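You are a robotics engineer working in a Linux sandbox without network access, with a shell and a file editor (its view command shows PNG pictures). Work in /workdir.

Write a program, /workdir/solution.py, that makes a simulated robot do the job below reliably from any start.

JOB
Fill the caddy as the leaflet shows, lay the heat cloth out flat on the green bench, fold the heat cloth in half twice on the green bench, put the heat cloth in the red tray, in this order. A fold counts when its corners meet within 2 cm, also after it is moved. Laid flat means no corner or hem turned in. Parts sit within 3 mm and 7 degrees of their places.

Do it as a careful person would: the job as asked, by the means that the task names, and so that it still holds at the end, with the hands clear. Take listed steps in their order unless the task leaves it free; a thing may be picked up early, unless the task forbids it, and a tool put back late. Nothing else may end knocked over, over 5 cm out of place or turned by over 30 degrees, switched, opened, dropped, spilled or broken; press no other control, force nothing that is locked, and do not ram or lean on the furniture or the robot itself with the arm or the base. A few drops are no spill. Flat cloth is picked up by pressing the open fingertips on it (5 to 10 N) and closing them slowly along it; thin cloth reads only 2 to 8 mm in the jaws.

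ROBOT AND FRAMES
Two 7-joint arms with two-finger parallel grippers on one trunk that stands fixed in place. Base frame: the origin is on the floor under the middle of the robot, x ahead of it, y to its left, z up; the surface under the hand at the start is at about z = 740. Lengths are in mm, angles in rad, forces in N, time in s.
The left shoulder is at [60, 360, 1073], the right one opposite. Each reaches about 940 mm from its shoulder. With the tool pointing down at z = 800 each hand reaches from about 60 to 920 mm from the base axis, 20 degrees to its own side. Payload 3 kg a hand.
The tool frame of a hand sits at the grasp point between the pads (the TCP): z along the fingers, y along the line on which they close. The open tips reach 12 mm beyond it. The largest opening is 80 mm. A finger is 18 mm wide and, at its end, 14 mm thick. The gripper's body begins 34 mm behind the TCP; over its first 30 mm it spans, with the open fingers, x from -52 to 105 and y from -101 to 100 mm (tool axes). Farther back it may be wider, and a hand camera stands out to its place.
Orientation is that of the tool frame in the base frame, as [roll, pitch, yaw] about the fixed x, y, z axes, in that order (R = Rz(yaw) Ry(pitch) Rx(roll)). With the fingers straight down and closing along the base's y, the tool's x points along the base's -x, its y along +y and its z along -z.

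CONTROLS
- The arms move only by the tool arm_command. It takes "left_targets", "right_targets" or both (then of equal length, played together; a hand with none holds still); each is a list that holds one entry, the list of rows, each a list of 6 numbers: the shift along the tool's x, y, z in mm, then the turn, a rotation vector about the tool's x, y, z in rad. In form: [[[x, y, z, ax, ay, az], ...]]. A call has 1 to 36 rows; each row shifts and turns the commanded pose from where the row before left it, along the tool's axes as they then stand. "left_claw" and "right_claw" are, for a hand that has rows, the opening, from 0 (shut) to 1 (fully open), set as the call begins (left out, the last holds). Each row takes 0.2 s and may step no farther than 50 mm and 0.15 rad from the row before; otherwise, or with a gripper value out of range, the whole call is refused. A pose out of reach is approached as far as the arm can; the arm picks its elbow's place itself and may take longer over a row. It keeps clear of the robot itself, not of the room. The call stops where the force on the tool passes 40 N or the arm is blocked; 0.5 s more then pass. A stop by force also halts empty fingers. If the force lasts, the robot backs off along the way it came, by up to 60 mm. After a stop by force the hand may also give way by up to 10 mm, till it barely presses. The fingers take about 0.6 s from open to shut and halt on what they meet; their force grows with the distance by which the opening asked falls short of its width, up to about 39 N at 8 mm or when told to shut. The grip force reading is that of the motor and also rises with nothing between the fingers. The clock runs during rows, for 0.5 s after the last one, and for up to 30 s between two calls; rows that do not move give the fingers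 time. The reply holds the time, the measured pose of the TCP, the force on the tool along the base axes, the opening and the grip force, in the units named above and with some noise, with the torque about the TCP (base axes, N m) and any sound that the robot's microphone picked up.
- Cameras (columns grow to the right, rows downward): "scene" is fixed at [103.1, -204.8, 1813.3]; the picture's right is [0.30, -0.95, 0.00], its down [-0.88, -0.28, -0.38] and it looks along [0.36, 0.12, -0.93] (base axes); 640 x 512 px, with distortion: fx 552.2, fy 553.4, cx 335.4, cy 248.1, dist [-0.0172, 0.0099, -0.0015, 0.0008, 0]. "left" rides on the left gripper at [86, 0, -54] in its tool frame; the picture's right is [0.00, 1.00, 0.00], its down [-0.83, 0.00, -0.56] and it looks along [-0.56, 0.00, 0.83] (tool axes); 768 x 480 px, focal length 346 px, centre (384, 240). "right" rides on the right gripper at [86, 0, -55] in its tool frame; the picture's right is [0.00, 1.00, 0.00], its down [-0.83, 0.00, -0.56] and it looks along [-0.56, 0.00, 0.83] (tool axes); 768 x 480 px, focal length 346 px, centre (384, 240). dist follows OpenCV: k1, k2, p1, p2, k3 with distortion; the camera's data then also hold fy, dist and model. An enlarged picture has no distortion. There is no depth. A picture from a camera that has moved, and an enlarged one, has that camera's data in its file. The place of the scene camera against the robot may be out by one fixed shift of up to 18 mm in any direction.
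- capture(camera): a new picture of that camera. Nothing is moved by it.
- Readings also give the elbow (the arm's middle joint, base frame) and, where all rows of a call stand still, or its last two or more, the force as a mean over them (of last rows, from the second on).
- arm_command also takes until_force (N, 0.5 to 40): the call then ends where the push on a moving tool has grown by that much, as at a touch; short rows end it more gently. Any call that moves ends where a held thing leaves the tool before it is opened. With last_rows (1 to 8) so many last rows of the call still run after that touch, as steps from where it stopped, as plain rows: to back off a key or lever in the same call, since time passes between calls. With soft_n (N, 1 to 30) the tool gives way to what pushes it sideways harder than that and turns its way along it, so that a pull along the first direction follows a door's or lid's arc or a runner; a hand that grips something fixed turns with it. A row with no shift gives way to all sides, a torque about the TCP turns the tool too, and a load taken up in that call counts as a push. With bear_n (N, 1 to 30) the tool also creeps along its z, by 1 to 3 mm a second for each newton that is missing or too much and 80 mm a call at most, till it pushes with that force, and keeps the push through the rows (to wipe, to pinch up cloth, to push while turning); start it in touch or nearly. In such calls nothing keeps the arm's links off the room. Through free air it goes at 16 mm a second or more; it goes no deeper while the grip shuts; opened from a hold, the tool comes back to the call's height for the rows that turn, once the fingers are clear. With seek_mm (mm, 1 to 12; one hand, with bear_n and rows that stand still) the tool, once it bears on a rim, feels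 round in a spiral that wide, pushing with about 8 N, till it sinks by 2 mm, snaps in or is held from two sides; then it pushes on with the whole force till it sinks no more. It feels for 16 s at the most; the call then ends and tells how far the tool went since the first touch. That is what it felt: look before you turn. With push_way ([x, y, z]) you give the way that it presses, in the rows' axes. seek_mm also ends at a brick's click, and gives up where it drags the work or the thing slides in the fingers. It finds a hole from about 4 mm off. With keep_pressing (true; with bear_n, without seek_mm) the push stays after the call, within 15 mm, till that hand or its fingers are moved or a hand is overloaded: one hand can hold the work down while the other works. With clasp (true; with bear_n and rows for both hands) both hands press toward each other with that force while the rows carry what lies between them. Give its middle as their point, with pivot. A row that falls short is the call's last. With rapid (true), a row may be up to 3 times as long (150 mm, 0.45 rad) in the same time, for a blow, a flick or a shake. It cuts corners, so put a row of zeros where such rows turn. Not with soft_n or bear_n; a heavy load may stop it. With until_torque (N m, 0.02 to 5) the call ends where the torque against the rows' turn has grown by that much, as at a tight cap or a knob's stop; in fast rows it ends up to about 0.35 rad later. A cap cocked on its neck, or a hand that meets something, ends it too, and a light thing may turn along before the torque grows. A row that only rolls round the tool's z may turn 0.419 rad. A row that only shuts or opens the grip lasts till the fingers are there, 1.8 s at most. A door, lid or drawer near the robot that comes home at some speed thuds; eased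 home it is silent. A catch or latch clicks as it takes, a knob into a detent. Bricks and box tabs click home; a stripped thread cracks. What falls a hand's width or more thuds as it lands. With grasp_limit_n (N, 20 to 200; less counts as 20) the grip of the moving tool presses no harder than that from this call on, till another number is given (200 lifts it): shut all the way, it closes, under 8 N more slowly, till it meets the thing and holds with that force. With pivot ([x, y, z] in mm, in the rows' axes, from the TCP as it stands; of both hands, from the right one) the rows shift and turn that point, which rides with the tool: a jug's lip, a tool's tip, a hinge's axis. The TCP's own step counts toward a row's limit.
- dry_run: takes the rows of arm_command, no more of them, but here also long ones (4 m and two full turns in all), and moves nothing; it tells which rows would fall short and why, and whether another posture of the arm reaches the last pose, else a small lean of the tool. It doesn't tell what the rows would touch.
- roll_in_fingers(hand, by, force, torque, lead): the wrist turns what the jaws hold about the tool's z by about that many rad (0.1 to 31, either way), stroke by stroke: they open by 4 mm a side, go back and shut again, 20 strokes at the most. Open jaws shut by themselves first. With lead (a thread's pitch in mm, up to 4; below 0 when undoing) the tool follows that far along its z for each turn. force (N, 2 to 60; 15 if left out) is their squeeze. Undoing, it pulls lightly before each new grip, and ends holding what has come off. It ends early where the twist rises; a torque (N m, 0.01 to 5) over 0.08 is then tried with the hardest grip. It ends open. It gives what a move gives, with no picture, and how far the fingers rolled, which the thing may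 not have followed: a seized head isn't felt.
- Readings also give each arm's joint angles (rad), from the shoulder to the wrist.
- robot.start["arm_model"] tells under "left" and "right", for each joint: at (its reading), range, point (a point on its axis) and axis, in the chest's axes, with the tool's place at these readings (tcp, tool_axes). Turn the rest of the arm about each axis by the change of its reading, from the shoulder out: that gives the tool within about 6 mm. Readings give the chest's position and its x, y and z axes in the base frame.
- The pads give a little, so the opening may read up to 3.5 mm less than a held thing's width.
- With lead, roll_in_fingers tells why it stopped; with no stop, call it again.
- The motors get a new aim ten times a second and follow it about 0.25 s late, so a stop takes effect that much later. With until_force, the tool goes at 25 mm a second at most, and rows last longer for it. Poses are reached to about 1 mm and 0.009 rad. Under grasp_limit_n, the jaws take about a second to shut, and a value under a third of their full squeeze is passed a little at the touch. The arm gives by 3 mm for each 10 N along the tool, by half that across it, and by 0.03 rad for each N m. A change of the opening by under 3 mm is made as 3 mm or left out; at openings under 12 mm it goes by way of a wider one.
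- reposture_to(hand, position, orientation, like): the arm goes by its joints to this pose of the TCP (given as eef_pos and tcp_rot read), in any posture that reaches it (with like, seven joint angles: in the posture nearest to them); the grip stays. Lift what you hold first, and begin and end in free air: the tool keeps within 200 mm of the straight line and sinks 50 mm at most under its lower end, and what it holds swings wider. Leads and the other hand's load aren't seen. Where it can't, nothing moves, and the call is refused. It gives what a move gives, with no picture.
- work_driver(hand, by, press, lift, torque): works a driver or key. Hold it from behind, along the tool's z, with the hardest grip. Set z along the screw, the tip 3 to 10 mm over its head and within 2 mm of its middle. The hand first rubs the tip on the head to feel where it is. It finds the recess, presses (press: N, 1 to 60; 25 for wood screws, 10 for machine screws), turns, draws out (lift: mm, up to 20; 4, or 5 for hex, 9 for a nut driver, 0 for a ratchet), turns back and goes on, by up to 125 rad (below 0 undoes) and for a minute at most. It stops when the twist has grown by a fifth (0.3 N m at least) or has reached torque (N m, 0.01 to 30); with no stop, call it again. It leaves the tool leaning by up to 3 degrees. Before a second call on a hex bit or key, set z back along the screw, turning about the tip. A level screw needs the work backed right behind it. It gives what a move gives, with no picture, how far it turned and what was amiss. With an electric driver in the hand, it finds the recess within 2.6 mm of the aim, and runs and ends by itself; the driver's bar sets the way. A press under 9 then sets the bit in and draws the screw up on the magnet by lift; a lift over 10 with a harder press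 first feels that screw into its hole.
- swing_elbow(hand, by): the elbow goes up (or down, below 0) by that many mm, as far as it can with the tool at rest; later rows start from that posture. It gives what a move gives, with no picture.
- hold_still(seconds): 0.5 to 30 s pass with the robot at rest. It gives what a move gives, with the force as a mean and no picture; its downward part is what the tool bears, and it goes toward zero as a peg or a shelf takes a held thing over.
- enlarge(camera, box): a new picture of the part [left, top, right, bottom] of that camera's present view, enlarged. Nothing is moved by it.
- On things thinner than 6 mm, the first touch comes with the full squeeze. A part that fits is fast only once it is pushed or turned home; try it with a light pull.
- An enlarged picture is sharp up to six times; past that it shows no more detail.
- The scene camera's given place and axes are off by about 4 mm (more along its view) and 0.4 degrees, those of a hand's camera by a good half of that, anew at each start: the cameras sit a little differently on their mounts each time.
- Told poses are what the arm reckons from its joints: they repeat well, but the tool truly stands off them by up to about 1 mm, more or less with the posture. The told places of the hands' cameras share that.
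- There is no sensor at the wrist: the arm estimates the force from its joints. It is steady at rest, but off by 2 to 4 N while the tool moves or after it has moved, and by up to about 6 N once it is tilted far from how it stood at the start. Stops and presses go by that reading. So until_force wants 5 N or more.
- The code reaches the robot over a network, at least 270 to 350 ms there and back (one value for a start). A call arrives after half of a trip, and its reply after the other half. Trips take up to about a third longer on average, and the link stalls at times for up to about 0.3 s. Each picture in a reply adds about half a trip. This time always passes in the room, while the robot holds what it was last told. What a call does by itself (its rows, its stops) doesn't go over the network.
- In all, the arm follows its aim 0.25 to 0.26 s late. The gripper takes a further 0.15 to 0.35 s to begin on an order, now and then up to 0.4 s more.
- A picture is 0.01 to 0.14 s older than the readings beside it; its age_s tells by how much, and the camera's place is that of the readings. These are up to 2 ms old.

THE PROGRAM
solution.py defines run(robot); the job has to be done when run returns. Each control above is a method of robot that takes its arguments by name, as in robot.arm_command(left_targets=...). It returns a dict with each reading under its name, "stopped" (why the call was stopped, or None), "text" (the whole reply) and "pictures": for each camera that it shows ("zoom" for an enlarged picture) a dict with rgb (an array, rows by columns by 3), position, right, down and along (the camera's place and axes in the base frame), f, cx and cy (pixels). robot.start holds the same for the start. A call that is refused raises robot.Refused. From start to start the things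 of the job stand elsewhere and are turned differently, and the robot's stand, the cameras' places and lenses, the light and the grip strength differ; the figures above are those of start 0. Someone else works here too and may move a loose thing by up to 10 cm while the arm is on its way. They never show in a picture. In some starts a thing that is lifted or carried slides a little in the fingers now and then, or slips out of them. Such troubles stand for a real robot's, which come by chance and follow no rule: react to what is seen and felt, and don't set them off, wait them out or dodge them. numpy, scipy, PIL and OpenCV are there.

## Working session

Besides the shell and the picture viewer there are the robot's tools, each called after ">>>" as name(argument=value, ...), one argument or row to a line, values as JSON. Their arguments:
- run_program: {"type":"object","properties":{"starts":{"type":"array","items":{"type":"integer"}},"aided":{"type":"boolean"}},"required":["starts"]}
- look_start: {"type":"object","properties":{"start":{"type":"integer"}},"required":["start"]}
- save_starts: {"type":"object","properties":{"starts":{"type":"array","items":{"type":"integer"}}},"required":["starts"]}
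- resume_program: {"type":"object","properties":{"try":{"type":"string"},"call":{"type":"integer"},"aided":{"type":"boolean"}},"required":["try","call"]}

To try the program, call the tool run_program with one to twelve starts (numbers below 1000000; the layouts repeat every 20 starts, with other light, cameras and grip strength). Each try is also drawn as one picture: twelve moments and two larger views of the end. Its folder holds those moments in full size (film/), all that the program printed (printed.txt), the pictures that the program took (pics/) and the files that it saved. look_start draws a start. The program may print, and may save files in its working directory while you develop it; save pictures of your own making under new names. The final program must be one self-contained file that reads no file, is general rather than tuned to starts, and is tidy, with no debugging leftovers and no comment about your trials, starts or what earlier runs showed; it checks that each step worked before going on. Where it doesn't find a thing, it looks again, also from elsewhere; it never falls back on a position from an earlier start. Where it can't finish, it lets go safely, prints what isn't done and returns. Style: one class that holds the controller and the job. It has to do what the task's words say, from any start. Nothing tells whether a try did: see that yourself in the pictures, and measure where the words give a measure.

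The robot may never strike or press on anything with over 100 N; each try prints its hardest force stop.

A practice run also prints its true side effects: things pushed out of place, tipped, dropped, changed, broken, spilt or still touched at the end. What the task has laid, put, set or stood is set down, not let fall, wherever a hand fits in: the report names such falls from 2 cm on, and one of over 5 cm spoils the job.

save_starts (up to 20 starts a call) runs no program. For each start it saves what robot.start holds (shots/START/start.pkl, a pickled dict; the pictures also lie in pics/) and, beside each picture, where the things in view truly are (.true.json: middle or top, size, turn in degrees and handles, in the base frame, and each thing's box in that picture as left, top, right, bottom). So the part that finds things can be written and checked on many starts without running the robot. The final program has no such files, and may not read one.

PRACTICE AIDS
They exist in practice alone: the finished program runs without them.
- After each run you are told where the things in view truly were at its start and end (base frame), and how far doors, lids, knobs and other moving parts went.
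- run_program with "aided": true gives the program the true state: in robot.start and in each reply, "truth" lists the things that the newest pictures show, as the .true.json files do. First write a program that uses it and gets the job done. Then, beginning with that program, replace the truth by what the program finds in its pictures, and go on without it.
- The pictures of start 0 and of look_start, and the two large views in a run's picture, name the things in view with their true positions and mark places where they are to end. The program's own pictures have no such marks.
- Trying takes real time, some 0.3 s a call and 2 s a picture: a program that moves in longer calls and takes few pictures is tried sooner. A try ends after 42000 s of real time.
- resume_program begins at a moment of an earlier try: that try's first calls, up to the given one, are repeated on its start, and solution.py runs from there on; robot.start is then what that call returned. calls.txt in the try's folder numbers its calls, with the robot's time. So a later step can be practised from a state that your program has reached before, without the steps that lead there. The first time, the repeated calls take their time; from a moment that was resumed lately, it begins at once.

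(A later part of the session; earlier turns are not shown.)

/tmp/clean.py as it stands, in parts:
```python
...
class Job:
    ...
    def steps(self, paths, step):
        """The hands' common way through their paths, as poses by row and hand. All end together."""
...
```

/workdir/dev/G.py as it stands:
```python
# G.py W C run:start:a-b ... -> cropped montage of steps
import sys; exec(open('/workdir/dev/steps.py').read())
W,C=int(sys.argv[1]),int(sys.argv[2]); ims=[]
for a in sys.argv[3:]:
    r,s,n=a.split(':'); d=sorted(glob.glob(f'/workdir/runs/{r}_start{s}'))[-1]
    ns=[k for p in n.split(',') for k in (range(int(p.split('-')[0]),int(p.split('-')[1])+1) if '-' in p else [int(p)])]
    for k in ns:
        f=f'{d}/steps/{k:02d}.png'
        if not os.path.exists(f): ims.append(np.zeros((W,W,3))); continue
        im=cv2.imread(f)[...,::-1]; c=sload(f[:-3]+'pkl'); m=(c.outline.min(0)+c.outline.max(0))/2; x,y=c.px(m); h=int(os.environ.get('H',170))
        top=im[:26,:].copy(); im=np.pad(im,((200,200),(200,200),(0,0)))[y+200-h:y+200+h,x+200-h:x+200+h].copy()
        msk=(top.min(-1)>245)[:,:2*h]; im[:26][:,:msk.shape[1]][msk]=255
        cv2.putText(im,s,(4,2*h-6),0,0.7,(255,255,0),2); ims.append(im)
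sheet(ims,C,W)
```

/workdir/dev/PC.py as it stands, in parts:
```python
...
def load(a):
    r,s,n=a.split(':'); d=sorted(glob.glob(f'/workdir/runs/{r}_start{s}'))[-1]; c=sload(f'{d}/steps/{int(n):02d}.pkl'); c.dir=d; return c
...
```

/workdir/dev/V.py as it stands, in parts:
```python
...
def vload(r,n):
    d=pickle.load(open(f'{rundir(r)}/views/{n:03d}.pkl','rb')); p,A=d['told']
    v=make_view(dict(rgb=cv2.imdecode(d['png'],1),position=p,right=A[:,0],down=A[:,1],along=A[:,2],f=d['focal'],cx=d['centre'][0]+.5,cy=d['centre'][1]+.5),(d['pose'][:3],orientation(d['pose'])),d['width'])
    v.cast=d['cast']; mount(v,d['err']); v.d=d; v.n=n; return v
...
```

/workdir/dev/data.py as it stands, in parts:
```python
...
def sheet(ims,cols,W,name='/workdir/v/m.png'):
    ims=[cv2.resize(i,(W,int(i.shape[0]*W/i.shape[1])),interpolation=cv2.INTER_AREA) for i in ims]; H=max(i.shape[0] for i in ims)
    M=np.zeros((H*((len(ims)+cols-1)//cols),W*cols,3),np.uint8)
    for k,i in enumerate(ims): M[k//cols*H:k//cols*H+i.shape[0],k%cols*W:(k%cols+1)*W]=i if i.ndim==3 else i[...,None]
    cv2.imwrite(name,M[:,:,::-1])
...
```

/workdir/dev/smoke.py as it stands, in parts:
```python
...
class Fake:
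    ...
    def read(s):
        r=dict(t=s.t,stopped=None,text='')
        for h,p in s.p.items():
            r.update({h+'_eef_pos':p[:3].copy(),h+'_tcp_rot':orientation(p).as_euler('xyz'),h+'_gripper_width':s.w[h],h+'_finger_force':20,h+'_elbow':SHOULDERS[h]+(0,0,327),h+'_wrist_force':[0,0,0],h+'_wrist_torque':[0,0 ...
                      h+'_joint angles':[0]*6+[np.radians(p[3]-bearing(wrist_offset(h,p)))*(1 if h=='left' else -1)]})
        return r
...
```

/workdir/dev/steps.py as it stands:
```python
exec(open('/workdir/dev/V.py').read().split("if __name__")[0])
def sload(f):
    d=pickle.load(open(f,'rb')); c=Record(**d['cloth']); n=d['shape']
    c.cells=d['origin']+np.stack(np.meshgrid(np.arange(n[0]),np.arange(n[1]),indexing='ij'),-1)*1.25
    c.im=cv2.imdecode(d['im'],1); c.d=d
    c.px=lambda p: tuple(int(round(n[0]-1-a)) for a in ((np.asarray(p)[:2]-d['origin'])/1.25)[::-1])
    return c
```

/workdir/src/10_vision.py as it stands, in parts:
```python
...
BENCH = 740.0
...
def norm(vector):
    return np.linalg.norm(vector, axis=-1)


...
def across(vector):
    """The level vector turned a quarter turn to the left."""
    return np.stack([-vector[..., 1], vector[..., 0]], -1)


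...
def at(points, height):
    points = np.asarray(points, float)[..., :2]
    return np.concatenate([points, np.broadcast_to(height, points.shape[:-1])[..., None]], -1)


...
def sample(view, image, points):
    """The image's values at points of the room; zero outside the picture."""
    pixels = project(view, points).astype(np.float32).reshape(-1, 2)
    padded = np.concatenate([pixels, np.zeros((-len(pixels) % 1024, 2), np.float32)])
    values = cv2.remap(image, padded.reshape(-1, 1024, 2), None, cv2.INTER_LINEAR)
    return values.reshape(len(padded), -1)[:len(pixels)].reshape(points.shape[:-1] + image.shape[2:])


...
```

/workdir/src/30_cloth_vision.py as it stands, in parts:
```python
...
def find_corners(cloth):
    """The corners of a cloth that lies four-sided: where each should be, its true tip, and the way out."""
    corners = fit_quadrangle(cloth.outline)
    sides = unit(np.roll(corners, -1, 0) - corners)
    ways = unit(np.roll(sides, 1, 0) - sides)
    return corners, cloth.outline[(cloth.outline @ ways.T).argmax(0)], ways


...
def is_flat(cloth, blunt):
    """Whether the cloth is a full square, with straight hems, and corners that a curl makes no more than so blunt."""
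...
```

```bash
cd /workdir && H=220 python dev/G.py 380 4 169:575:4,5,6 169:580:5,6,7 169:573:11,12 2>&1 | tail -3
```

```text
(no output)
```

View /workdir/v/m.png

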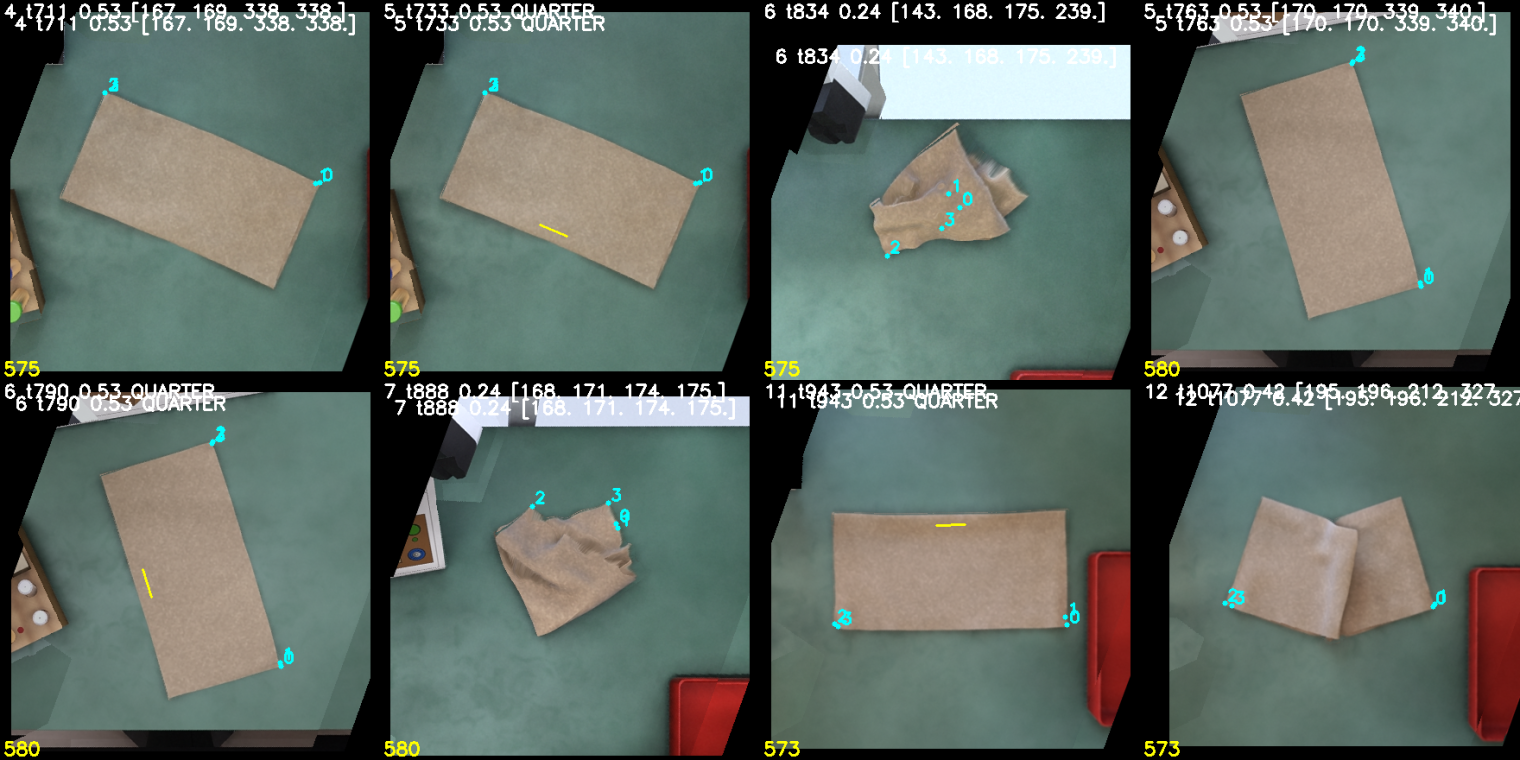

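```bash
cd /workdir && cat > dev/SO.py <<'E'
import glob,re
rows=[]
for run in (152,155,158,162,163,166,167,168,169):
    for d in sorted(glob.glob(f'/workdir/runs/{run}_start*')):
        try: L=open(d+'/log.txt').read().split('\n')
        except: continue
        cur=None
        for l in L:
            if 'quarter to' in l: cur=dict(p=[],s=[],slip=0)
            if cur is None: continue
            m=re.search(r"pinch \[\('right', \(([\d.]+)\), ([\d.]+), ([\d.]+)",l)
            if m: cur['p'].append(tuple(map(float,m.groups())))
            m=re.search(r"soft ([\d.]+) ([\d.]+)",l)
            if m: cur['s'].append(tuple(map(float,m.groups())))
            if 'left the tool' in l: cur['slip']+=1
            m=re.search(r"stack \S+ (-?\d+) .*\] (\d+) (\d+) ([\d.]+)$",l)
            if m and cur['s']:
                rows.append((int(m[1]),cur['s'][-1],d.split('/')[-1],cur['p'][-1],len(cur['p']),len(cur['s']),cur['slip'],int(m[2]),float(m[4]))); cur=None
for r in sorted(rows): print('N' if r[0]>0 else 'W',r[1],r[2].replace('_start',':'),r[3],f'n{r[4]}{r[5]}{r[6]}','D',r[7],'end',r[8])
E
python dev/SO.py | column -c 200
```

```text
bash: column: command not found
```

```bash
cd /workdir && python dev/SO.py | tr -d '(),' | paste - - | cut -c1-130
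```

```text
W 4.7 8.8 166:486 757.6 5.0 5.2 n312 D 12 end 4.3	W 5.0 5.0 152:302 758.7 3.8 30.3 n111 D 22 end 4.5
W 5.0 6.4 163:466 758.8 3.2 37.3 n114 D 14 end 4.3	W 5.0 9.3 155:326 756.6 3.0 38.1 n111 D 9 end 5.0
W 5.1 6.7 167:492 759.5 3.5 36.7 n111 D 18 end 4.7	W 5.2 5.2 169:576 757.8 3.6 38.1 n134 D 18 end 4.4
W 5.2 6.7 163:461 759.2 3.4 29.3 n113 D 15 end 4.7	W 5.2 7.5 166:488 758.2 3.0 42.7 n111 D 7 end 4.8
W 5.3 5.0 155:321 758.5 3.4 35.4 n112 D 21 end 4.8	W 5.3 5.4 155:328 756.7 3.5 35.0 n112 D 7 end 4.4
W 5.3 5.4 166:484 758.1 3.7 36.4 n111 D 16 end 4.6	W 5.3 6.3 163:478 757.1 3.6 30.4 n112 D 13 end 4.4
W 5.3 6.5 169:572 759.7 3.0 41.3 n111 D 8 end 4.6	W 5.3 6.6 152:301 758.4 3.4 39.9 n111 D 8 end 4.6
W 5.3 7.0 162:430 758.3 3.4 40.8 n112 D 10 end 4.2	W 5.4 5.3 163:466 756.9 3.6 34.6 n111 D 25 end 4.7
W 5.5 3.1 162:450 757.0 4.0 21.7 n111 D 27 end 4.8	W 5.5 4.1 166:491 757.9 3.8 27.8 n111 D 12 end 4.8
W 5.5 4.2 169:571 757.2 3.9 27.5 n110 D 35 end 4.8	W 5.5 5.7 167:497 757.7 3.5 30.7 n112 D 10 end 4.6
W 5.5 5.9 167:496 757.1 4.0 27.8 n111 D 12 end 4.8	W 5.6 3.7 169:571 756.8 3.9 26.2 n111 D 9 end 4.8
W 5.6 4.0 163:464 757.0 4.0 22.8 n111 D 7 end 4.7	W 5.6 4.8 152:306 757.2 3.9 28.5 n112 D 6 end 4.5
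W 5.6 4.8 155:324 758.1 3.9 31.4 n111 D 7 end 4.8	W 5.6 5.0 163:472 759.9 3.3 35.0 n111 D 19 end 4.7
W 5.6 5.0 169:574 757.5 3.5 33.3 n112 D 10 end 4.7	W 5.6 5.4 158:342 757.9 3.9 27.1 n111 D 10 end 4.2
W 5.7 2.8 155:322 758.1 3.0 40.6 n120 D 21 end 5.4	W 5.7 3.4 162:428 756.8 4.2 22.7 n111 D 29 end 4.6
W 5.7 3.5 166:485 757.8 4.1 23.1 n111 D 12 end 4.6	W 5.7 4.0 152:309 758.2 3.9 26.1 n111 D 25 end 4.9
W 5.7 5.3 162:453 758.3 3.8 31.0 n111 D 17 end 4.9	W 5.8 2.8 155:325 756.7 4.2 18.8 n111 D 20 end 4.8
W 5.8 3.5 155:329 757.4 3.2 41.4 n122 D 10 end 5.1	W 5.8 4.4 158:359 757.4 4.0 25.7 n111 D 21 end 5.0
W 5.8 4.6 166:489 755.9 4.4 20.5 n111 D 21 end 3.7	W 5.8 4.7 155:325 756.4 4.6 16.0 n111 D 20 end 4.4
W 5.8 6.2 162:433 757.3 4.3 25.6 n112 D 25 end 5.0	W 5.8 7.0 158:349 756.5 4.1 30.1 n111 D 14 end 4.9
W 5.9 3.9 155:331 756.8 4.3 22.9 n111 D 25 end 4.3	W 6.1 3.2 167:499 756.5 4.2 21.4 n111 D 12 end 5.0
W 6.1 5.4 163:469 757.0 4.2 22.2 n211 D 14 end 4.8	N 4.4 0.0 169:573 758.6 3.1 19.9 n311 D 303 end 4.2
N 4.6 9.4 168:515 757.4 5.0 6.4 n512 D 36 end 4.3	N 4.8 9.8 155:323 757.8 3.4 44.2 n212 D 29 end 4.2
N 4.8 9.9 169:587 758.7 3.0 41.8 n111 D 10 end 4.8	N 4.9 7.0 152:300 757.5 3.4 38.8 n120 D 12 end 5.4
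N 4.9 9.8 163:467 756.7 3.2 43.3 n111 D 23 end 4.9	N 5.0 3.2 155:330 758.0 3.6 22.5 n111 D 21 end 5.0
N 5.0 5.9 169:550 757.0 4.0 15.8 n111 D 20 end 4.3	N 5.1 5.8 152:303 757.4 3.2 41.9 n112 D 23 end 4.3
N 5.1 5.9 158:370 757.3 3.7 33.6 n113 D 28 end 4.1	N 5.1 6.7 166:480 756.9 3.7 38.2 n112 D 14 end 4.5
N 5.1 7.4 155:320 757.4 3.1 44.9 n112 D 18 end 3.9	N 5.2 4.3 152:313 758.3 3.0 40.2 n111 D 16 end 4.4
N 5.2 6.9 163:463 756.8 3.2 40.0 n112 D 18 end 4.4	N 5.3 4.9 163:460 757.7 3.4 32.6 n112 D 19 end 4.6
N 5.3 5.1 169:590 756.7 3.6 33.1 n112 D 9 end 4.8	N 5.3 5.2 168:535 757.1 3.4 33.6 n112 D 65 end 3.9
N 5.3 5.4 167:503 757.3 3.6 32.8 n112 D 22 end 4.4	N 5.3 5.6 163:470 757.8 3.8 33.2 n122 D 9 end 4.5
N 5.3 6.1 169:593 757.2 3.4 45.0 n112 D 10 end 4.8	N 5.3 6.6 162:423 757.7 3.4 40.7 n112 D 9 end 4.5
N 5.4 6.0 158:355 758.4 3.6 31.9 n111 D 26 end 4.1	N 5.5 4.6 168:523 757.5 4.1 26.6 n111 D 36 end 3.0
N 5.5 4.8 168:555 756.9 3.9 33.2 n122 D 46 end 4.1	N 5.5 9.8 167:507 757.6 3.4 34.1 n112 D 38 end 4.5
N 5.6 3.8 162:447 756.9 3.9 27.3 n111 D 15 end 5.0	N 5.6 3.9 169:575 757.7 4.1 24.7 n111 D 126 end 3.7
N 5.6 4.5 168:513 759.9 4.0 23.1 n111 D 24 end 4.7	N 5.6 5.4 167:510 758.7 3.6 34.4 n112 D 24 end 4.6
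N 5.6 6.6 158:350 758.5 3.2 37.8 n112 D 16 end 4.0	N 5.6 7.0 166:483 757.5 3.7 40.2 n111 D 21 end 4.9
N 5.7 4.4 152:307 756.5 4.0 26.7 n111 D 19 end 5.0	N 5.7 4.7 158:363 757.6 3.5 35.5 n112 D 55 end 4.3
N 5.7 5.0 158:360 757.7 3.8 33.3 n112 D 24 end 4.6	N 5.7 5.0 168:530 757.6 3.9 31.9 n111 D 205 end 4.5
N 5.7 5.3 163:467 758.8 3.2 43.8 n110 D 31 end 4.9	N 5.8 3.5 169:580 757.2 4.0 23.2 n111 D 128 end 4.6
N 5.8 3.9 163:473 757.9 3.8 25.3 n111 D 20 end 4.8	N 5.8 4.0 167:495 757.8 4.2 23.1 n112 D 15 end 4.8
N 5.8 4.3 168:570 756.8 4.3 19.9 n112 D 24 end 4.3	N 5.8 5.2 168:533 757.9 3.8 25.2 n111 D 21 end 4.5
N 5.9 6.7 152:310 758.6 3.6 37.5 n112 D 18 end 5.6	N 6.0 3.5 163:475 756.9 4.2 22.2 n111 D 12 end 4.4
N 6.1 4.3 155:327 756.7 4.3 21.6 n211 D 26 end 4.9	
```

```bash
cd /workdir && for r in 152 155 158 163 166; do dev/S2.sh $r | grep -E "^[0-9]+ [^C]*slip" | cut -c1-150; done; grep -n "^8[0-5][0-9]\." runs/169_start580/trace.txt | sed -E 's/q\[[^]]*\] e\[[^]]*\]//g' | awk -F'|' '{split($1,a,"}"); print a[1] "}" $2}' | cut -c1-140 | tail -13; for s in 550 571 576 574; do echo == $s; grep -E "fin |drawn|FOLDED 165|ragged|stack" runs/169_start$s/log.txt | cut -c1-200 | tail -12; done
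```

```text
302 !slip C331 |412: hhc .4 .4 hhh hcc r r r r r r r r hcc r r r r hcc hcc r r !stop r r H+13 !slip Q+22 r Q+21 Q+20 DONE2095
303 !slip C385 |463: .3 hch .8 hcc r r H+9 !slip Q+23 r Q+24 Q+31 DONE1079
304 !slip UNF the block part could not be put in the caddy
308 !slip C356 |430: .3 hcc hcc r r hcc r r hcc r !stop r r r r r r r r hcc r r r r r H-21 hhc !slip |1837: hcc r r UNF dev time limit
360 !slip !slip C411 |488: .4 hch hcc H+8 !slip Q+22 r Q+21 hc |979: hch !stop UNF dev time limit
370 !slip C440 |519: .3 hch hcc H+7 !slip !slip !slip Q+29 hc |1006: .3 hcc !46N hcc !slip UNF dev time limit
478 !slip C342 |417: .4 hcc hcc r H+8 !slip Q+13 Q+9 DONE926
481 !slip !slip C413 |491: .4 hch .8 hhc !stop !stop r r r r r r hcc UNF dev time limit
490 !slip C406 |485: .3 hch hcc r hcc r r r hcc UNF dev time limit
267:806.4 arm_c {'right_targets': 3, 'right_claw': 12.0} [431.0, 56.9, 757.2] w12.0 g0.2 F[1, 0, 1]  []
268:808.8 hold_ {'seconds': 1.5} [431.0, 56.9, 757.2] w12.0 g0.1 F[1, -1, 1]  []
269:811.0 arm_c {'right_targets': 3, 'right_claw': 4.4} [431.0, 56.8, 757.2] w5.8 g3.7 F[1, -1, 1]  []
270:813.4 hold_ {'seconds': 1.5} [431.0, 56.9, 757.3] w5.8 g3.5 F[1, -1, 1]  []
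271:818.2 arm_c {'right_targets': 20} [472.3, -75.8, 1019.2] w5.6 g3.7 F[-1, 1, 0]  []
272:824.9 arm_c {'right_targets': 29} [726.1, -590.9, 1017.0] w5.0 g1.9 F[0, 1, 0]  []
273:827.5 arm_c {'right_targets': 36} [728.8, -642.3, 1001.3] w5.1 g0.8 F[2, -2, 2]  ['stopped in row 9 (right hand): the held thing left th
274:835.7 arm_c {'right_targets': 36} [727.5, -761.0, 784.3] w4.6 g0.1 F[0, 1, 2]  []
275:843.9 arm_c {'right_targets': 36} [731.5, -243.5, 777.9] w4.6 g0.1 F[0, 0, 0]  []
276:850.9 arm_c {'right_targets': 31} [449.9, -322.8, 779.0] w4.6 g0.2 F[0, 0, 0]  []
277:854.4 arm_c {'right_targets': 13} [440.2, -322.0, 758.8] w4.6 g0.0 F[0, 1, 1]  []
278:856.5 arm_c {'right_targets': 2, 'right_claw': 18.0} [440.2, -322.0, 758.7] w17.8 g0.0 F[0, 1, 1]  []
279:858.0 arm_c {'right_targets': 3} [439.8, -322.2, 773.2] w17.8 g0.0 F[-1, 0, 0]  []
== 550
[730] ragged 55 [ 377. -200.] -155 30.6 4.0
[1029] ragged 70 [286. -95.] -134 6.08 6.0
[1033] ragged 71 [619. -88.] -43 16.53 7.0
[1112] stack 0 45 [-7  0  6 -7] [ 3  0 -8  2] [ 1 10 10  9] 20 18 4.3
[1137] FOLDED 165.0 True [163. 169. 174. 174.] [11.0] ([[0, 0, 2], [-1, 1, 9], [-4, 16, 11], [0, 8, 11]], [19])
[1142] ragged 75 [ 640. -104.] 32 15.83 11.0
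[1142] fin [ 464.88 -229.89] corner [ 443.16 -239.13] angle -148.35 15.0 False
[1204] fin held 3.8 ([[0, 0, 2], [-1, 1, 9], [-5, 16, 11], [-1, 8, 11]], [19])
[1214] drawn 3.8 ([[0, 0, 5], [-10, 7, 12], [-12, 18, 15], [-6, 9, 14]], [24]) [ 367.88 -486.12  763.5     0.41    0.      0.  ]
[1231] FOLDED 165.0 False [164. 164. 177. 181.] [14.0] ([[0, 0, 5], [-10, 7, 12], [-12, 18, 15], [-6, 10, 14]], [24])
== 571
[740] FOLDED 165.0 True [166. 169. 172. 172.] [10.0] ([[0, 0, 7], [0, 2, 0], [-1, -2, 2], [6, 3, 1]], [9])
[744] ragged 60 [542.  48.] 108 10.42 10.0
[782] fin [ 601.68 -161.52] corner [ 611.38 -183.04] angle -74.34 11.0 True
[851] fin held 3.4 ([[0, 0, 8], [-9, 7, 0], [-10, 3, 2], [5, 5, 1]], [15])
[861] drawn 3.4 ([[0, 0, 11], [-6, 21, 4], [-7, 19, 6], [7, 0, 4]], [25]) [ 421.88 -411.12  763.5    90.48    0.      0.  ]
[885] FOLDED 165.0 False [163. 168. 174. 188.] [10.0] ([[0, 0, 11], [-5, 21, 4], [-7, 18, 6], [7, 0, 4]], [24])
[1444] ragged 97 [448.  96.] 135 8.0 10.0
[1448] ragged 98 [ 446. -236.] -134 8.33 8.0
[1509] stack 0 -45 [-10   0  18   6] [ 10   0 -12  -7] [16  4 18 21] 35 35 4.8
[1539] FOLDED 165.0 True [162. 169. 170. 177.] [19.0] ([[0, 0, 16], [13, 5, 4], [30, 16, 18], [22, 6, 21]], [34])
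[1586] FOLDED 165.0 True [163. 168. 172. 178.] [12.0] ([[0, 0, 6], [16, 8, 0], [32, 16, 12], [23, 6, 15]], [36])
[1590] ragged 105 [551. 115.] 105 36.7 12.0
== 576
[586] ragged 49 [480.  57.] 136 9.0 11.0
[589] ragged 50 [ 491. -275.] -133 15.18 9.0
[673] stack 0 -45 [ 7  0 11  9] [ -3   0 -10  -3] [ 1  1 11 12] 18 15 4.4
[702] FOLDED 165.0 True [165. 167. 173. 174.] [10.0] ([[0, 0, 12], [0, -2, 0], [-6, -6, 1], [7, -1, 11]], [17])
[707] ragged 54 [585.  -9.] 107 11.76 10.0
[745] fin [ 647.75 -213.9 ] corner [ 658.38 -234.97] angle -71.85 8.0 True
[800] fin held 3.1 ([[0, 0, 10], [-10, 5, 0], [-16, 1, 1], [7, 2, 12]], [26])
[811] drawn 3.1 ([[0, 0, 15], [-7, 18, 4], [-12, 18, 6], [5, -5, 16]], [30]) [ 466.88 -465.12  763.5    90.73    0.      0.  ]
[830] FOLDED 165.0 False [164. 167. 177. 189.] [13.0] ([[0, 0, 14], [-8, 17, 4], [-12, 16, 6], [5, -5, 16]], [29])
== 574
[665] ragged 55 [ 481. -253.] -137 8.0 10.0
[668] ragged 56 [490.  81.] 133 6.17 6.0
[730] stack 0 -45 [-1  0  5  3] [ 4  0 -2  1] [0 1 6 6] 10 9 4.7
[759] FOLDED 165.0 True [167. 168. 172. 176.] [10.0] ([[0, 0, 7], [-4, -3, 0], [0, -2, 1], [4, 1, 7]], [11])
[764] ragged 60 [595.  -4.] 106 10.06 10.0
[801] fin [ 645.68 -212.81] corner [ 655.8  -234.13] angle -73.22 9.0 True
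[856] fin held 11.8 ([[0, 0, 11], [-4, 1, 0], [0, 1, 1], [4, 3, 12]], [15])
[866] drawn 11.9 ([[0, 0, 16], [-2, 10, 4], [2, 7, 5], [6, -2, 19]], [21]) [ 469.88 -465.12  763.5    90.12    0.      0.  ]
[885] FOLDED 165.0 True [162. 162. 177. 180.] [17.0] ([[0, 0, 16], [0, 9, 4], [4, 6, 5], [8, -3, 19]], [21])
[889] ragged 69 [ 622. -317.] 43 15.37 17.0
```

```bash
cd /workdir && cat dev/G.py | head -30; ls runs/169_start575/steps/*.png | wc -l; ls runs/169_start580/steps/*.png | wc -l; H=240 python dev/G.py 256 6 169:575:7,8,9,10,11,12,13,14,15,16,17,18,19,20 169:580:8,9,10,11,12,13,14,15,16,17,18,19,20 2>&1 | tail -3
```

```text
# G.py W C run:start:a-b ... -> cropped montage of steps
import sys; exec(open('/workdir/dev/steps.py').read())
W,C=int(sys.argv[1]),int(sys.argv[2]); ims=[]
for a in sys.argv[3:]:
    r,s,n=a.split(':'); d=sorted(glob.glob(f'/workdir/runs/{r}_start{s}'))[-1]
    ns=[k for p in n.split(',') for k in (range(int(p.split('-')[0]),int(p.split('-')[1])+1) if '-' in p else [int(p)])]
    for k in ns:
        f=f'{d}/steps/{k:02d}.png'
        if not os.path.exists(f): ims.append(np.zeros((W,W,3))); continue
        im=cv2.imread(f)[...,::-1]; c=sload(f[:-3]+'pkl'); m=(c.outline.min(0)+c.outline.max(0))/2; x,y=c.px(m); h=int(os.environ.get('H',170))
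        top=im[:26,:].copy(); im=np.pad(im,((200,200),(200,200),(0,0)))[y+200-h:y+200+h,x+200-h:x+200+h].copy()
        msk=(top.min(-1)>245)[:,:2*h]; im[:26][:,:msk.shape[1]][msk]=255
        cv2.putText(im,s,(4,2*h-6),0,0.7,(255,255,0),2); ims.append(im)
sheet(ims,C,W)
19
17
```

View /workdir/v/m.png

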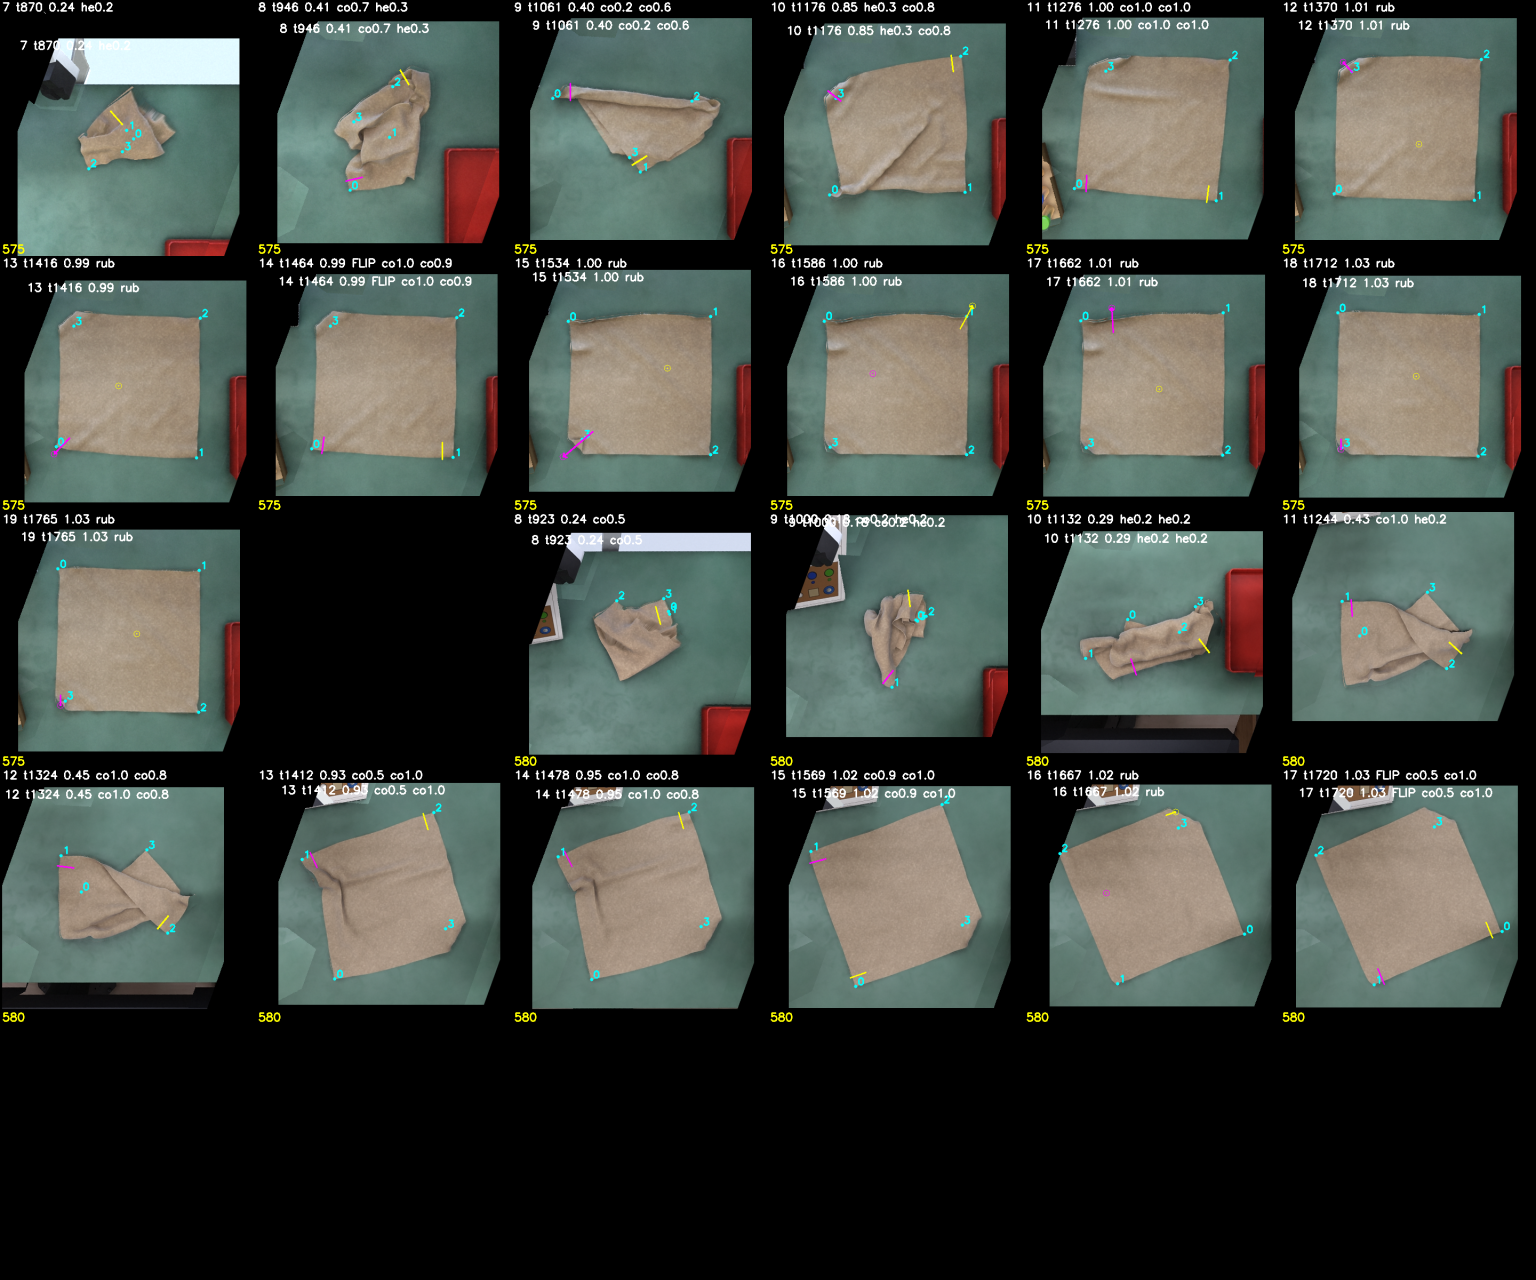

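```bash
cd /workdir && cat dev/steps.py | head -20; cat > dev/TX.py <<'E'
import sys; exec(open('/workdir/dev/steps.py').read())
out=[]
for run in (163,166,167,168,169):
    for d in sorted(glob.glob(f'/workdir/runs/{run}_start*')):
        for f in sorted(glob.glob(d+'/steps/*.pkl')):
            p=pickle.load(open(f,'rb'))
            if p['cloth']['share']<0.97 or not p['truth']: continue
            X=np.array(p['truth']['own_corners'])[:,:2]
            sides=norm(X-np.roll(X,1,0))
            if np.abs(sides-330).max()>9: continue
            v=vload(d.split('/')[-1],p['view'])
            u=np.linspace(0,1,331); U,W=np.meshgrid(u,u,indexing='ij'); U=U[...,None]; W=W[...,None]
            P=X[0]*(1-U)*(1-W)+X[1]*U*(1-W)+X[2]*U*W+X[3]*(1-U)*W
            im=sample(v,v.rgb,at(P,BENCH+1.5)); fr=sample(v,v.free,at(P,BENCH+1.5))
            out.append(dict(run=d.split('/')[-1],step=f[-6:-4],im=im.astype(np.float16),free=fr>0.99,X=X,t=p['t'],face=np.sign(across(X[1]-X[0])@(X[3]-X[0])),f=f))
pickle.dump(out,open('/tmp/tx.pkl','wb')); print(len(out))
dg=np.array([norm(o['X'][0]-o['X'][2])-norm(o['X'][1]-o['X'][3]) for o in out]); print('diag diff',np.percentile(dg,[5,25,50,75,95]))
def hp(o,a=0.8,b=12):
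    g=np.log(o['im'].astype(np.float32).mean(-1)+5); return cv2.GaussianBlur(g,(0,0),a)-cv2.GaussianBlur(g,(0,0),b)
A=np.array([hp(o) for o in out]); face=np.array([o['face'] for o in out]); print((face>0).sum())
F=np.mean([np.abs(np.fft.fftshift(np.fft.fft2(a[37:293,37:293]*np.outer(np.hanning(256),np.hanning(256)))))**2/a[37:293,37:293].var() for a in A],0)
F=np.log(F); F=(F-F.min())/(F.max()-F.min())*255
sheet([128+2500*A[0],128+2500*A[-1],128+2500*A[len(A)//2],128+4000*A[face>0].mean(0),128+4000*A[face<0].mean(0),(F[64:192,64:192]-128)*2],3,500)
E
python dev/TX.py
```

```text
exec(open('/workdir/dev/V.py').read().split("if __name__")[0])
def sload(f):
    d=pickle.load(open(f,'rb')); c=Record(**d['cloth']); n=d['shape']
    c.cells=d['origin']+np.stack(np.meshgrid(np.arange(n[0]),np.arange(n[1]),indexing='ij'),-1)*1.25
    c.im=cv2.imdecode(d['im'],1); c.d=d
    c.px=lambda p: tuple(int(round(n[0]-1-a)) for a in ((np.asarray(p)[:2]-d['origin'])/1.25)[::-1])
    return c
128
diag diff [-2.71  4.06  8.18 10.86 22.78]
114
```

View /workdir/v/m.png

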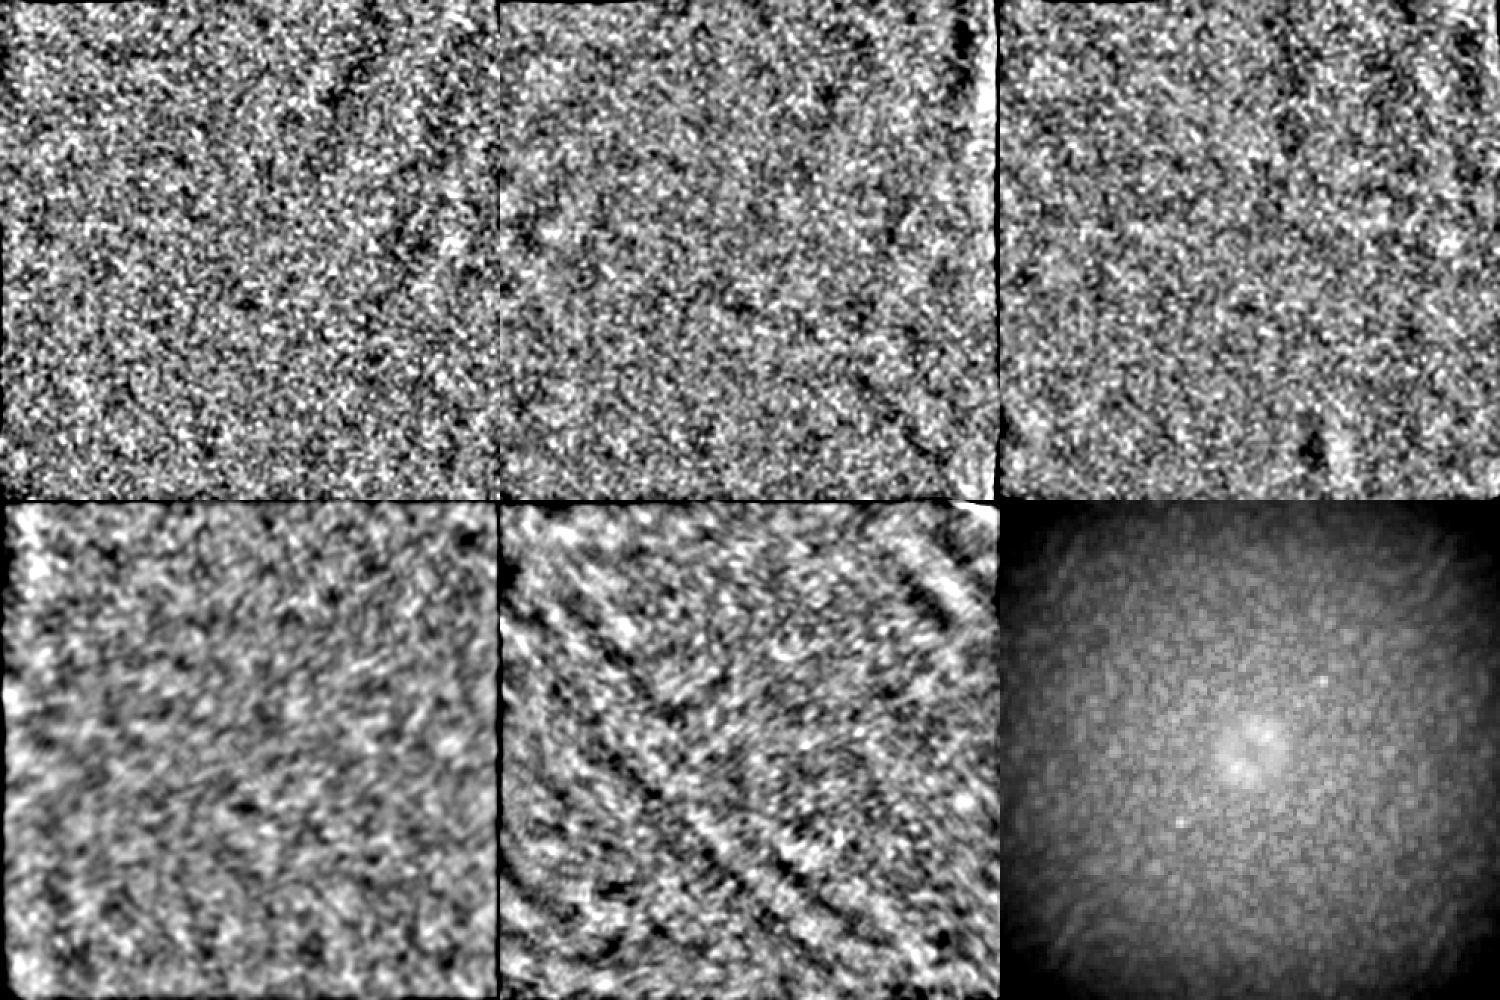

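```bash
cd /workdir && sed -n 1,74p src/30_cloth_vision.py; grep -n "def find_corners" -A32 src/30_cloth_vision.py; grep -n "def upper_side" -A16 src/*.py; grep -n "def halving_plans" -A42 src/35_cloth_plans.py
```

```text
# ---------------------------------------------------------------- seeing the cloth

CLOTH = 330.0
CLOTH_TOP = BENCH + 1.5
INSET = 25.0  # how far from a corner the fingers take a hem


def height_map(views, cells):
    """The height of the surface over each cell, from where the grain of the views agrees best.

    Where glare leaves no grain, it is taken to be low.
    """
    def smooth(image, width):
        return cv2.GaussianBlur(image, (0, 0), width)

    grains = []
    for view in views:
        grey = np.log(view.rgb.mean(-1) + 10)
        grain = smooth(grey, 0.8) - smooth(grey, 3.0)
        grains.append(np.dstack([grain / np.sqrt(smooth(grain ** 2, 3.0) + 1e-5), view.free]))
    levels = np.r_[np.arange(-3, 15, 1.0), np.arange(15, 70, 2.0)]
    agreement = []
    for level in levels:
        seen = [sample(view, grain, at(cells, BENCH + level)) for view, grain in zip(views, grains)]
        pairs = [(one[..., 1] * other[..., 1], one[..., 0] * other[..., 0]) for one, other in combinations(seen, 2)]
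        agreement.append(smooth(sum(free * match for free, match in pairs), 3.0)
                         / np.maximum(smooth(sum(free for free, _ in pairs), 3.0), 0.5))
    glare = np.max([sample(view, view.rgb[..., 1], at(cells, CLOTH_TOP)) for view in views], 0) > 245
    return np.float32(np.where(glare & (np.max(agreement, 0) < 0.35), 3, levels[np.argmax(agreement, 0)]))


def mounting_shift(views, cells):
    """How far a camera is out sideways, from two views that it took at one place, half a turn apart."""
    points, step = at(cells, CLOTH_TOP), cells[1, 0, 0] - cells[0, 0, 0]
    first, second = (cv2.GaussianBlur(blend([view], 'bench', points)[0], (0, 0), 2) for view in views)
    free = grown(blend(views, 'bench', points)[1] > 1.99, -12)
    with suppress(cv2.error):
        warp = cv2.findTransformECC(first, second, np.eye(2, 3, dtype=np.float32), cv2.MOTION_TRANSLATION,
                                    (3, 50, 1e-5), np.uint8(free), 5)[1]
        return np.clip(warp[::-1, 2] * step @ views[0].axes[:2, :2] / 2, -9, 9)
    return np.zeros(2)


def outline_of(mask, cells, spacing=2.0):
    """The border of a mask as evenly spaced points, counterclockwise."""
    border = max(cv2.findContours(np.uint8(mask), cv2.RETR_EXTERNAL, cv2.CHAIN_APPROX_NONE)[0], key=len)[:, 0]
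    points = cells[border[:, 1], border[:, 0]]
    points = sum(np.roll(points, shift, 0) * weight for shift, weight in ((-1, 0.25), (0, 0.5), (1, 0.25)))
    if cv2.contourArea(np.float32(points), oriented=True) < 0:
        points = points[::-1]
    lengths = np.r_[0, np.cumsum(norm(np.diff(points, axis=0)))]
    return np.column_stack([np.interp(np.arange(0, lengths[-1], spacing), lengths, axis) for axis in points.T])


def find_cloth(views, cells, allowed):
    """The cloth as the views show it: its mask, heights, outline and share of its full area. Or None."""
    step = cells[1, 0, 0] - cells[0, 0, 0]
    colour, _ = blend(views, 'cloth', at(cells, CLOTH_TOP))
    mask = largest(opened(binary_fill_holes((colour > 0.6) & allowed), 2 / step))
    if mask.sum() * step ** 2 < 0.05 * CLOTH ** 2:
        return None
    heights = cv2.medianBlur(height_map(views, cells), 5)
    return Record(cells=cells, mask=mask, heights=heights, outline=outline_of(mask, cells),
                  centre=cells[mask].mean(0), share=mask.sum() * step ** 2 / CLOTH ** 2)


def value_at(cloth, values, points):
    """The values of a map of the cloth's cells at points."""
    indices = (points - cloth.cells[0, 0]) / (cloth.cells[1, 0, 0] - cloth.cells[0, 0, 0])
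    return map_coordinates(np.float32(values), np.moveaxis(indices, -1, 0), order=1)


139:def find_corners(cloth):
140-    """The corners of a cloth that lies four-sided: where each should be, its true tip, and the way out."""
141-    corners = fit_quadrangle(cloth.outline)
142-    sides = unit(np.roll(corners, -1, 0) - corners)
143-    ways = unit(np.roll(sides, 1, 0) - sides)
144-    return corners, cloth.outline[(cloth.outline @ ways.T).argmax(0)], ways
145-
146-
147-def find_middles(cloth):
148-    """The middle of each side of a cloth that lies four-sided, halfway between its tips, and the ways in."""
149-    tips = find_corners(cloth)[1]
150-    ways = unit(np.roll(tips, -1, 0) - tips)
151-    middles = (np.roll(tips, -1, 0) + tips) / 2
152-    for middle, way in zip(middles, ways):
153-        along, inside = (cloth.outline - middle) @ way, (cloth.outline - middle) @ across(way)
154-        middle += across(way) * np.median(inside[np.argsort(np.abs(along) + np.abs(inside) / 4)[:9]])
155-    return middles, across(ways)
156-
157-
158-def side_toward(cloth, direction):
159-    """The middle of the side of the cloth that faces a direction, and the way in from there."""
160-    middles, ways = find_middles(cloth)
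161-    index = (ways @ heading(direction)).argmin()
162-    return middles[index], ways[index]
163-
164-
165-def flaw_at(cloth, place, way, lack):
166-    """What is amiss at a place on the outline: how much cloth is lacking there, and how far it stands up.
167-
168-    It is a tent if it also stands up well inside the hem's proper line, and a curl otherwise.
169-    """
170-    edge, behind = (height_near(cloth, place - way * depth, 6, 50) for depth in (6, max(25 - lack, 10)))
171-    thickness = height_near(cloth, place - way * 8, 20)
src/30_cloth_vision.py:225:def upper_side(cloth, bias):
src/30_cloth_vision.py-226-    """The way to the half of a flat cloth that is best on top in the first fold; the longer, the more it matters.
src/30_cloth_vision.py-227-
src/30_cloth_vision.py-228-    A curled corner on the bias would be tucked in underneath. One off the bias would stand up on the folded cloth.
src/30_cloth_vision.py-229-    """
src/30_cloth_vision.py-230-    upper = np.zeros(2)
src/30_cloth_vision.py-231-    for corner, tip, way in zip(*find_corners(cloth)):
src/30_cloth_vision.py-232-        curl = max(height_near(cloth, tip - way * 3, 8, 50) - height_near(cloth, tip - way * 80, 45, 30),
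src/30_cloth_vision.py-233-                   11 * ((corner - tip) @ way > 8))
src/30_cloth_vision.py-234-        on_bias = abs(way @ heading(bias)) > 0.707
src/30_cloth_vision.py-235-        upper += way * np.interp(curl, (2, 4, 7, 13), (0, 0.05, 0.4, 1.2) if on_bias else (0, -0.25, -0.7, -1))
src/30_cloth_vision.py-236-    return upper
src/30_cloth_vision.py-237-
src/30_cloth_vision.py-238-
src/30_cloth_vision.py-239-def is_oblong(cloth, length):
src/30_cloth_vision.py-240-    """Whether the cloth is a rectangle of half its width and a length."""
src/30_cloth_vision.py-241-    corners, tips, _ = find_corners(cloth)
275:def halving_plans(middles, upper, lengthwise, room_at, points, quarterings):
276-    """Ways to pinch both ends of a middle line of the flat cloth and lay it folded at a place, best first.
277-
278-    That line best has the direction lengthwise, and the half toward the way upper is best on top.
279-    The crease ends up where there are quarterings for it.
280-    """
281-    def line(plan):
282-        return bearing(plan.poses['left'] - plan.poses['right'])
283-
284-    area = np.vstack([ring(1.0, 40, square=True)[0], (0, 0)]) * (CLOTH / 4 + 45, CLOTH / 2) - (45, 0)
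285-    plans = [plan for ends in (middles[::2], middles[1::2])
286-             for plan in pinch_plans([ridge_pinch(end, unit(other - end)) for end, other in (ends, ends[::-1])], points)[:3]]
287-    for plan in sorted(plans, key=lambda plan: (abs(wrap(line(plan) - lengthwise, 180)) > 45, plan.cost)):
288-        facing_angle = line(plan) - 90
289-        for side in (0, 180) if heading(facing_angle) @ (upper - 0.1) < 0 else (180, 0):
290-            angles = facing_angle + side + np.array([0, -20, 20, -45, 45, -70, 70, -89, 89])
291-            ways = ((place, halving_paths(plan.poses, place))
292-                    for place in resting_places(room_at, area, angles[np.abs(wrap(angles - 85)) < 125], (500, -70)))
293-            free = ((place, paths) for place, paths in ways if all(
294-                strain(hand, path).max() < 0 and room_along(path[2:7], 40, points) > 10 for hand, path in paths.items())
295-                and any(quarterings(placed((CLOTH / 4 + 10, 0), place), -heading(place[2]))))
296-            for place, paths in islice(free, 3):
297-                yield Record(**vars(plan), place=place, paths=paths, turn=wrap(place[2] - facing_angle, 180))
298-
299-
300-def drawing_twist(bench):
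301-    """How far to the left of its way the second crease faces while the cloth is drawn. The way bends to that side."""
302-    return -45 if bench[:, 0].min() - STAND > 100 else 45
303-
304-
305-def drawing_track(edge, descent, run, turn):
306-    """Stations (x, y, rise, direction, tilt) that draw a hanging cloth up over the bench's edge at a pose.
307-
308-    After a descent (ahead, rise, tilt) they run across the bench and turn, with the cloth trailing like a cart.
309-    """
310-    skew, turns = 55 * np.sign(turn), np.linspace(0, turn, 8)
311-    arc = (run, 0) - 183 * np.sign(turn) * across(heading(skew + turns) - heading(skew))
312-    stations = np.array([(ahead, 0, rise, 0, tilt) for ahead, rise, tilt in descent + [(140, 16, 0)]]
313-                        + [(*place, 28, angle, 0) for place, angle in zip(arc, turns)]
314-                        + [(*arc[-1] + heading(turn) * 6, 27, turn, 0)])
315-    return np.column_stack([placed(stations[:, :2], edge), stations[:, 2:] + (0, edge[2], 0)])
316-
317-
```

```bash
cd /workdir && cat > dev/TX2.py <<'E'
import sys; exec(open('/workdir/dev/steps.py').read())
from multiprocessing import Pool
cv2.setNumThreads(1)
def one(f):
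    d=f.split('/')[-3]
    p=pickle.load(open(f,'rb'))
    if p['cloth']['share']<0.97 or not p['truth']: return
    c=sload(f)
    try:
        if not is_flat(c,14): return
        V=[vload(d,p['view']-k) for k in range(3)]
    except Exception as e: return
    X=np.array(p['truth']['own_corners'])[:,:2]
    Q,tips,_=find_corners(c)
    k=norm(Q-X[0]).argmin(); Q=np.roll(Q,-k,0); tips=np.roll(tips,-k,0)
    u=np.linspace(0,1,331); U,W=np.meshgrid(u,u,indexing='ij'); U=U[...,None]; W=W[...,None]
    P=Q[0]*(1-U)*(1-W)+Q[1]*U*(1-W)+Q[2]*U*W+Q[3]*(1-U)*W
    ims=[np.log(sample(v,v.rgb,at(P,BENCH+1.5)).mean(-1)+6).astype(np.float16) for v in V]
    fr=[sample(v,v.free,at(P,BENCH+1.5))>0.99 for v in V]
    return dict(run=d,step=f[-6:-4],ims=ims,free=fr,X=X,Q=Q,tips=tips,t=p['t'],face=np.sign(across(X[1]-X[0])@(X[3]-X[0])),flat=p['plan'] is None)
L=[f for run in (152,155,158,162,163,166,167,168,169) for f in sorted(glob.glob(f'/workdir/runs/{run}_start*/steps/*.pkl'))]
with Pool(2) as P: out=[o for o in P.map(one,L) if o]
out=list({(o['run'],tuple(o['Q'].round(2).ravel())):o for o in out[::-1]}.values())[::-1]
pickle.dump(out,open('/tmp/tx2.pkl','wb')); print(len(out),sum(o['flat'] for o in out))
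E
time python dev/TX2.py
```

```text
216 101
real	0m21.331s
user	0m29.786s
sys	0m3.581s
```

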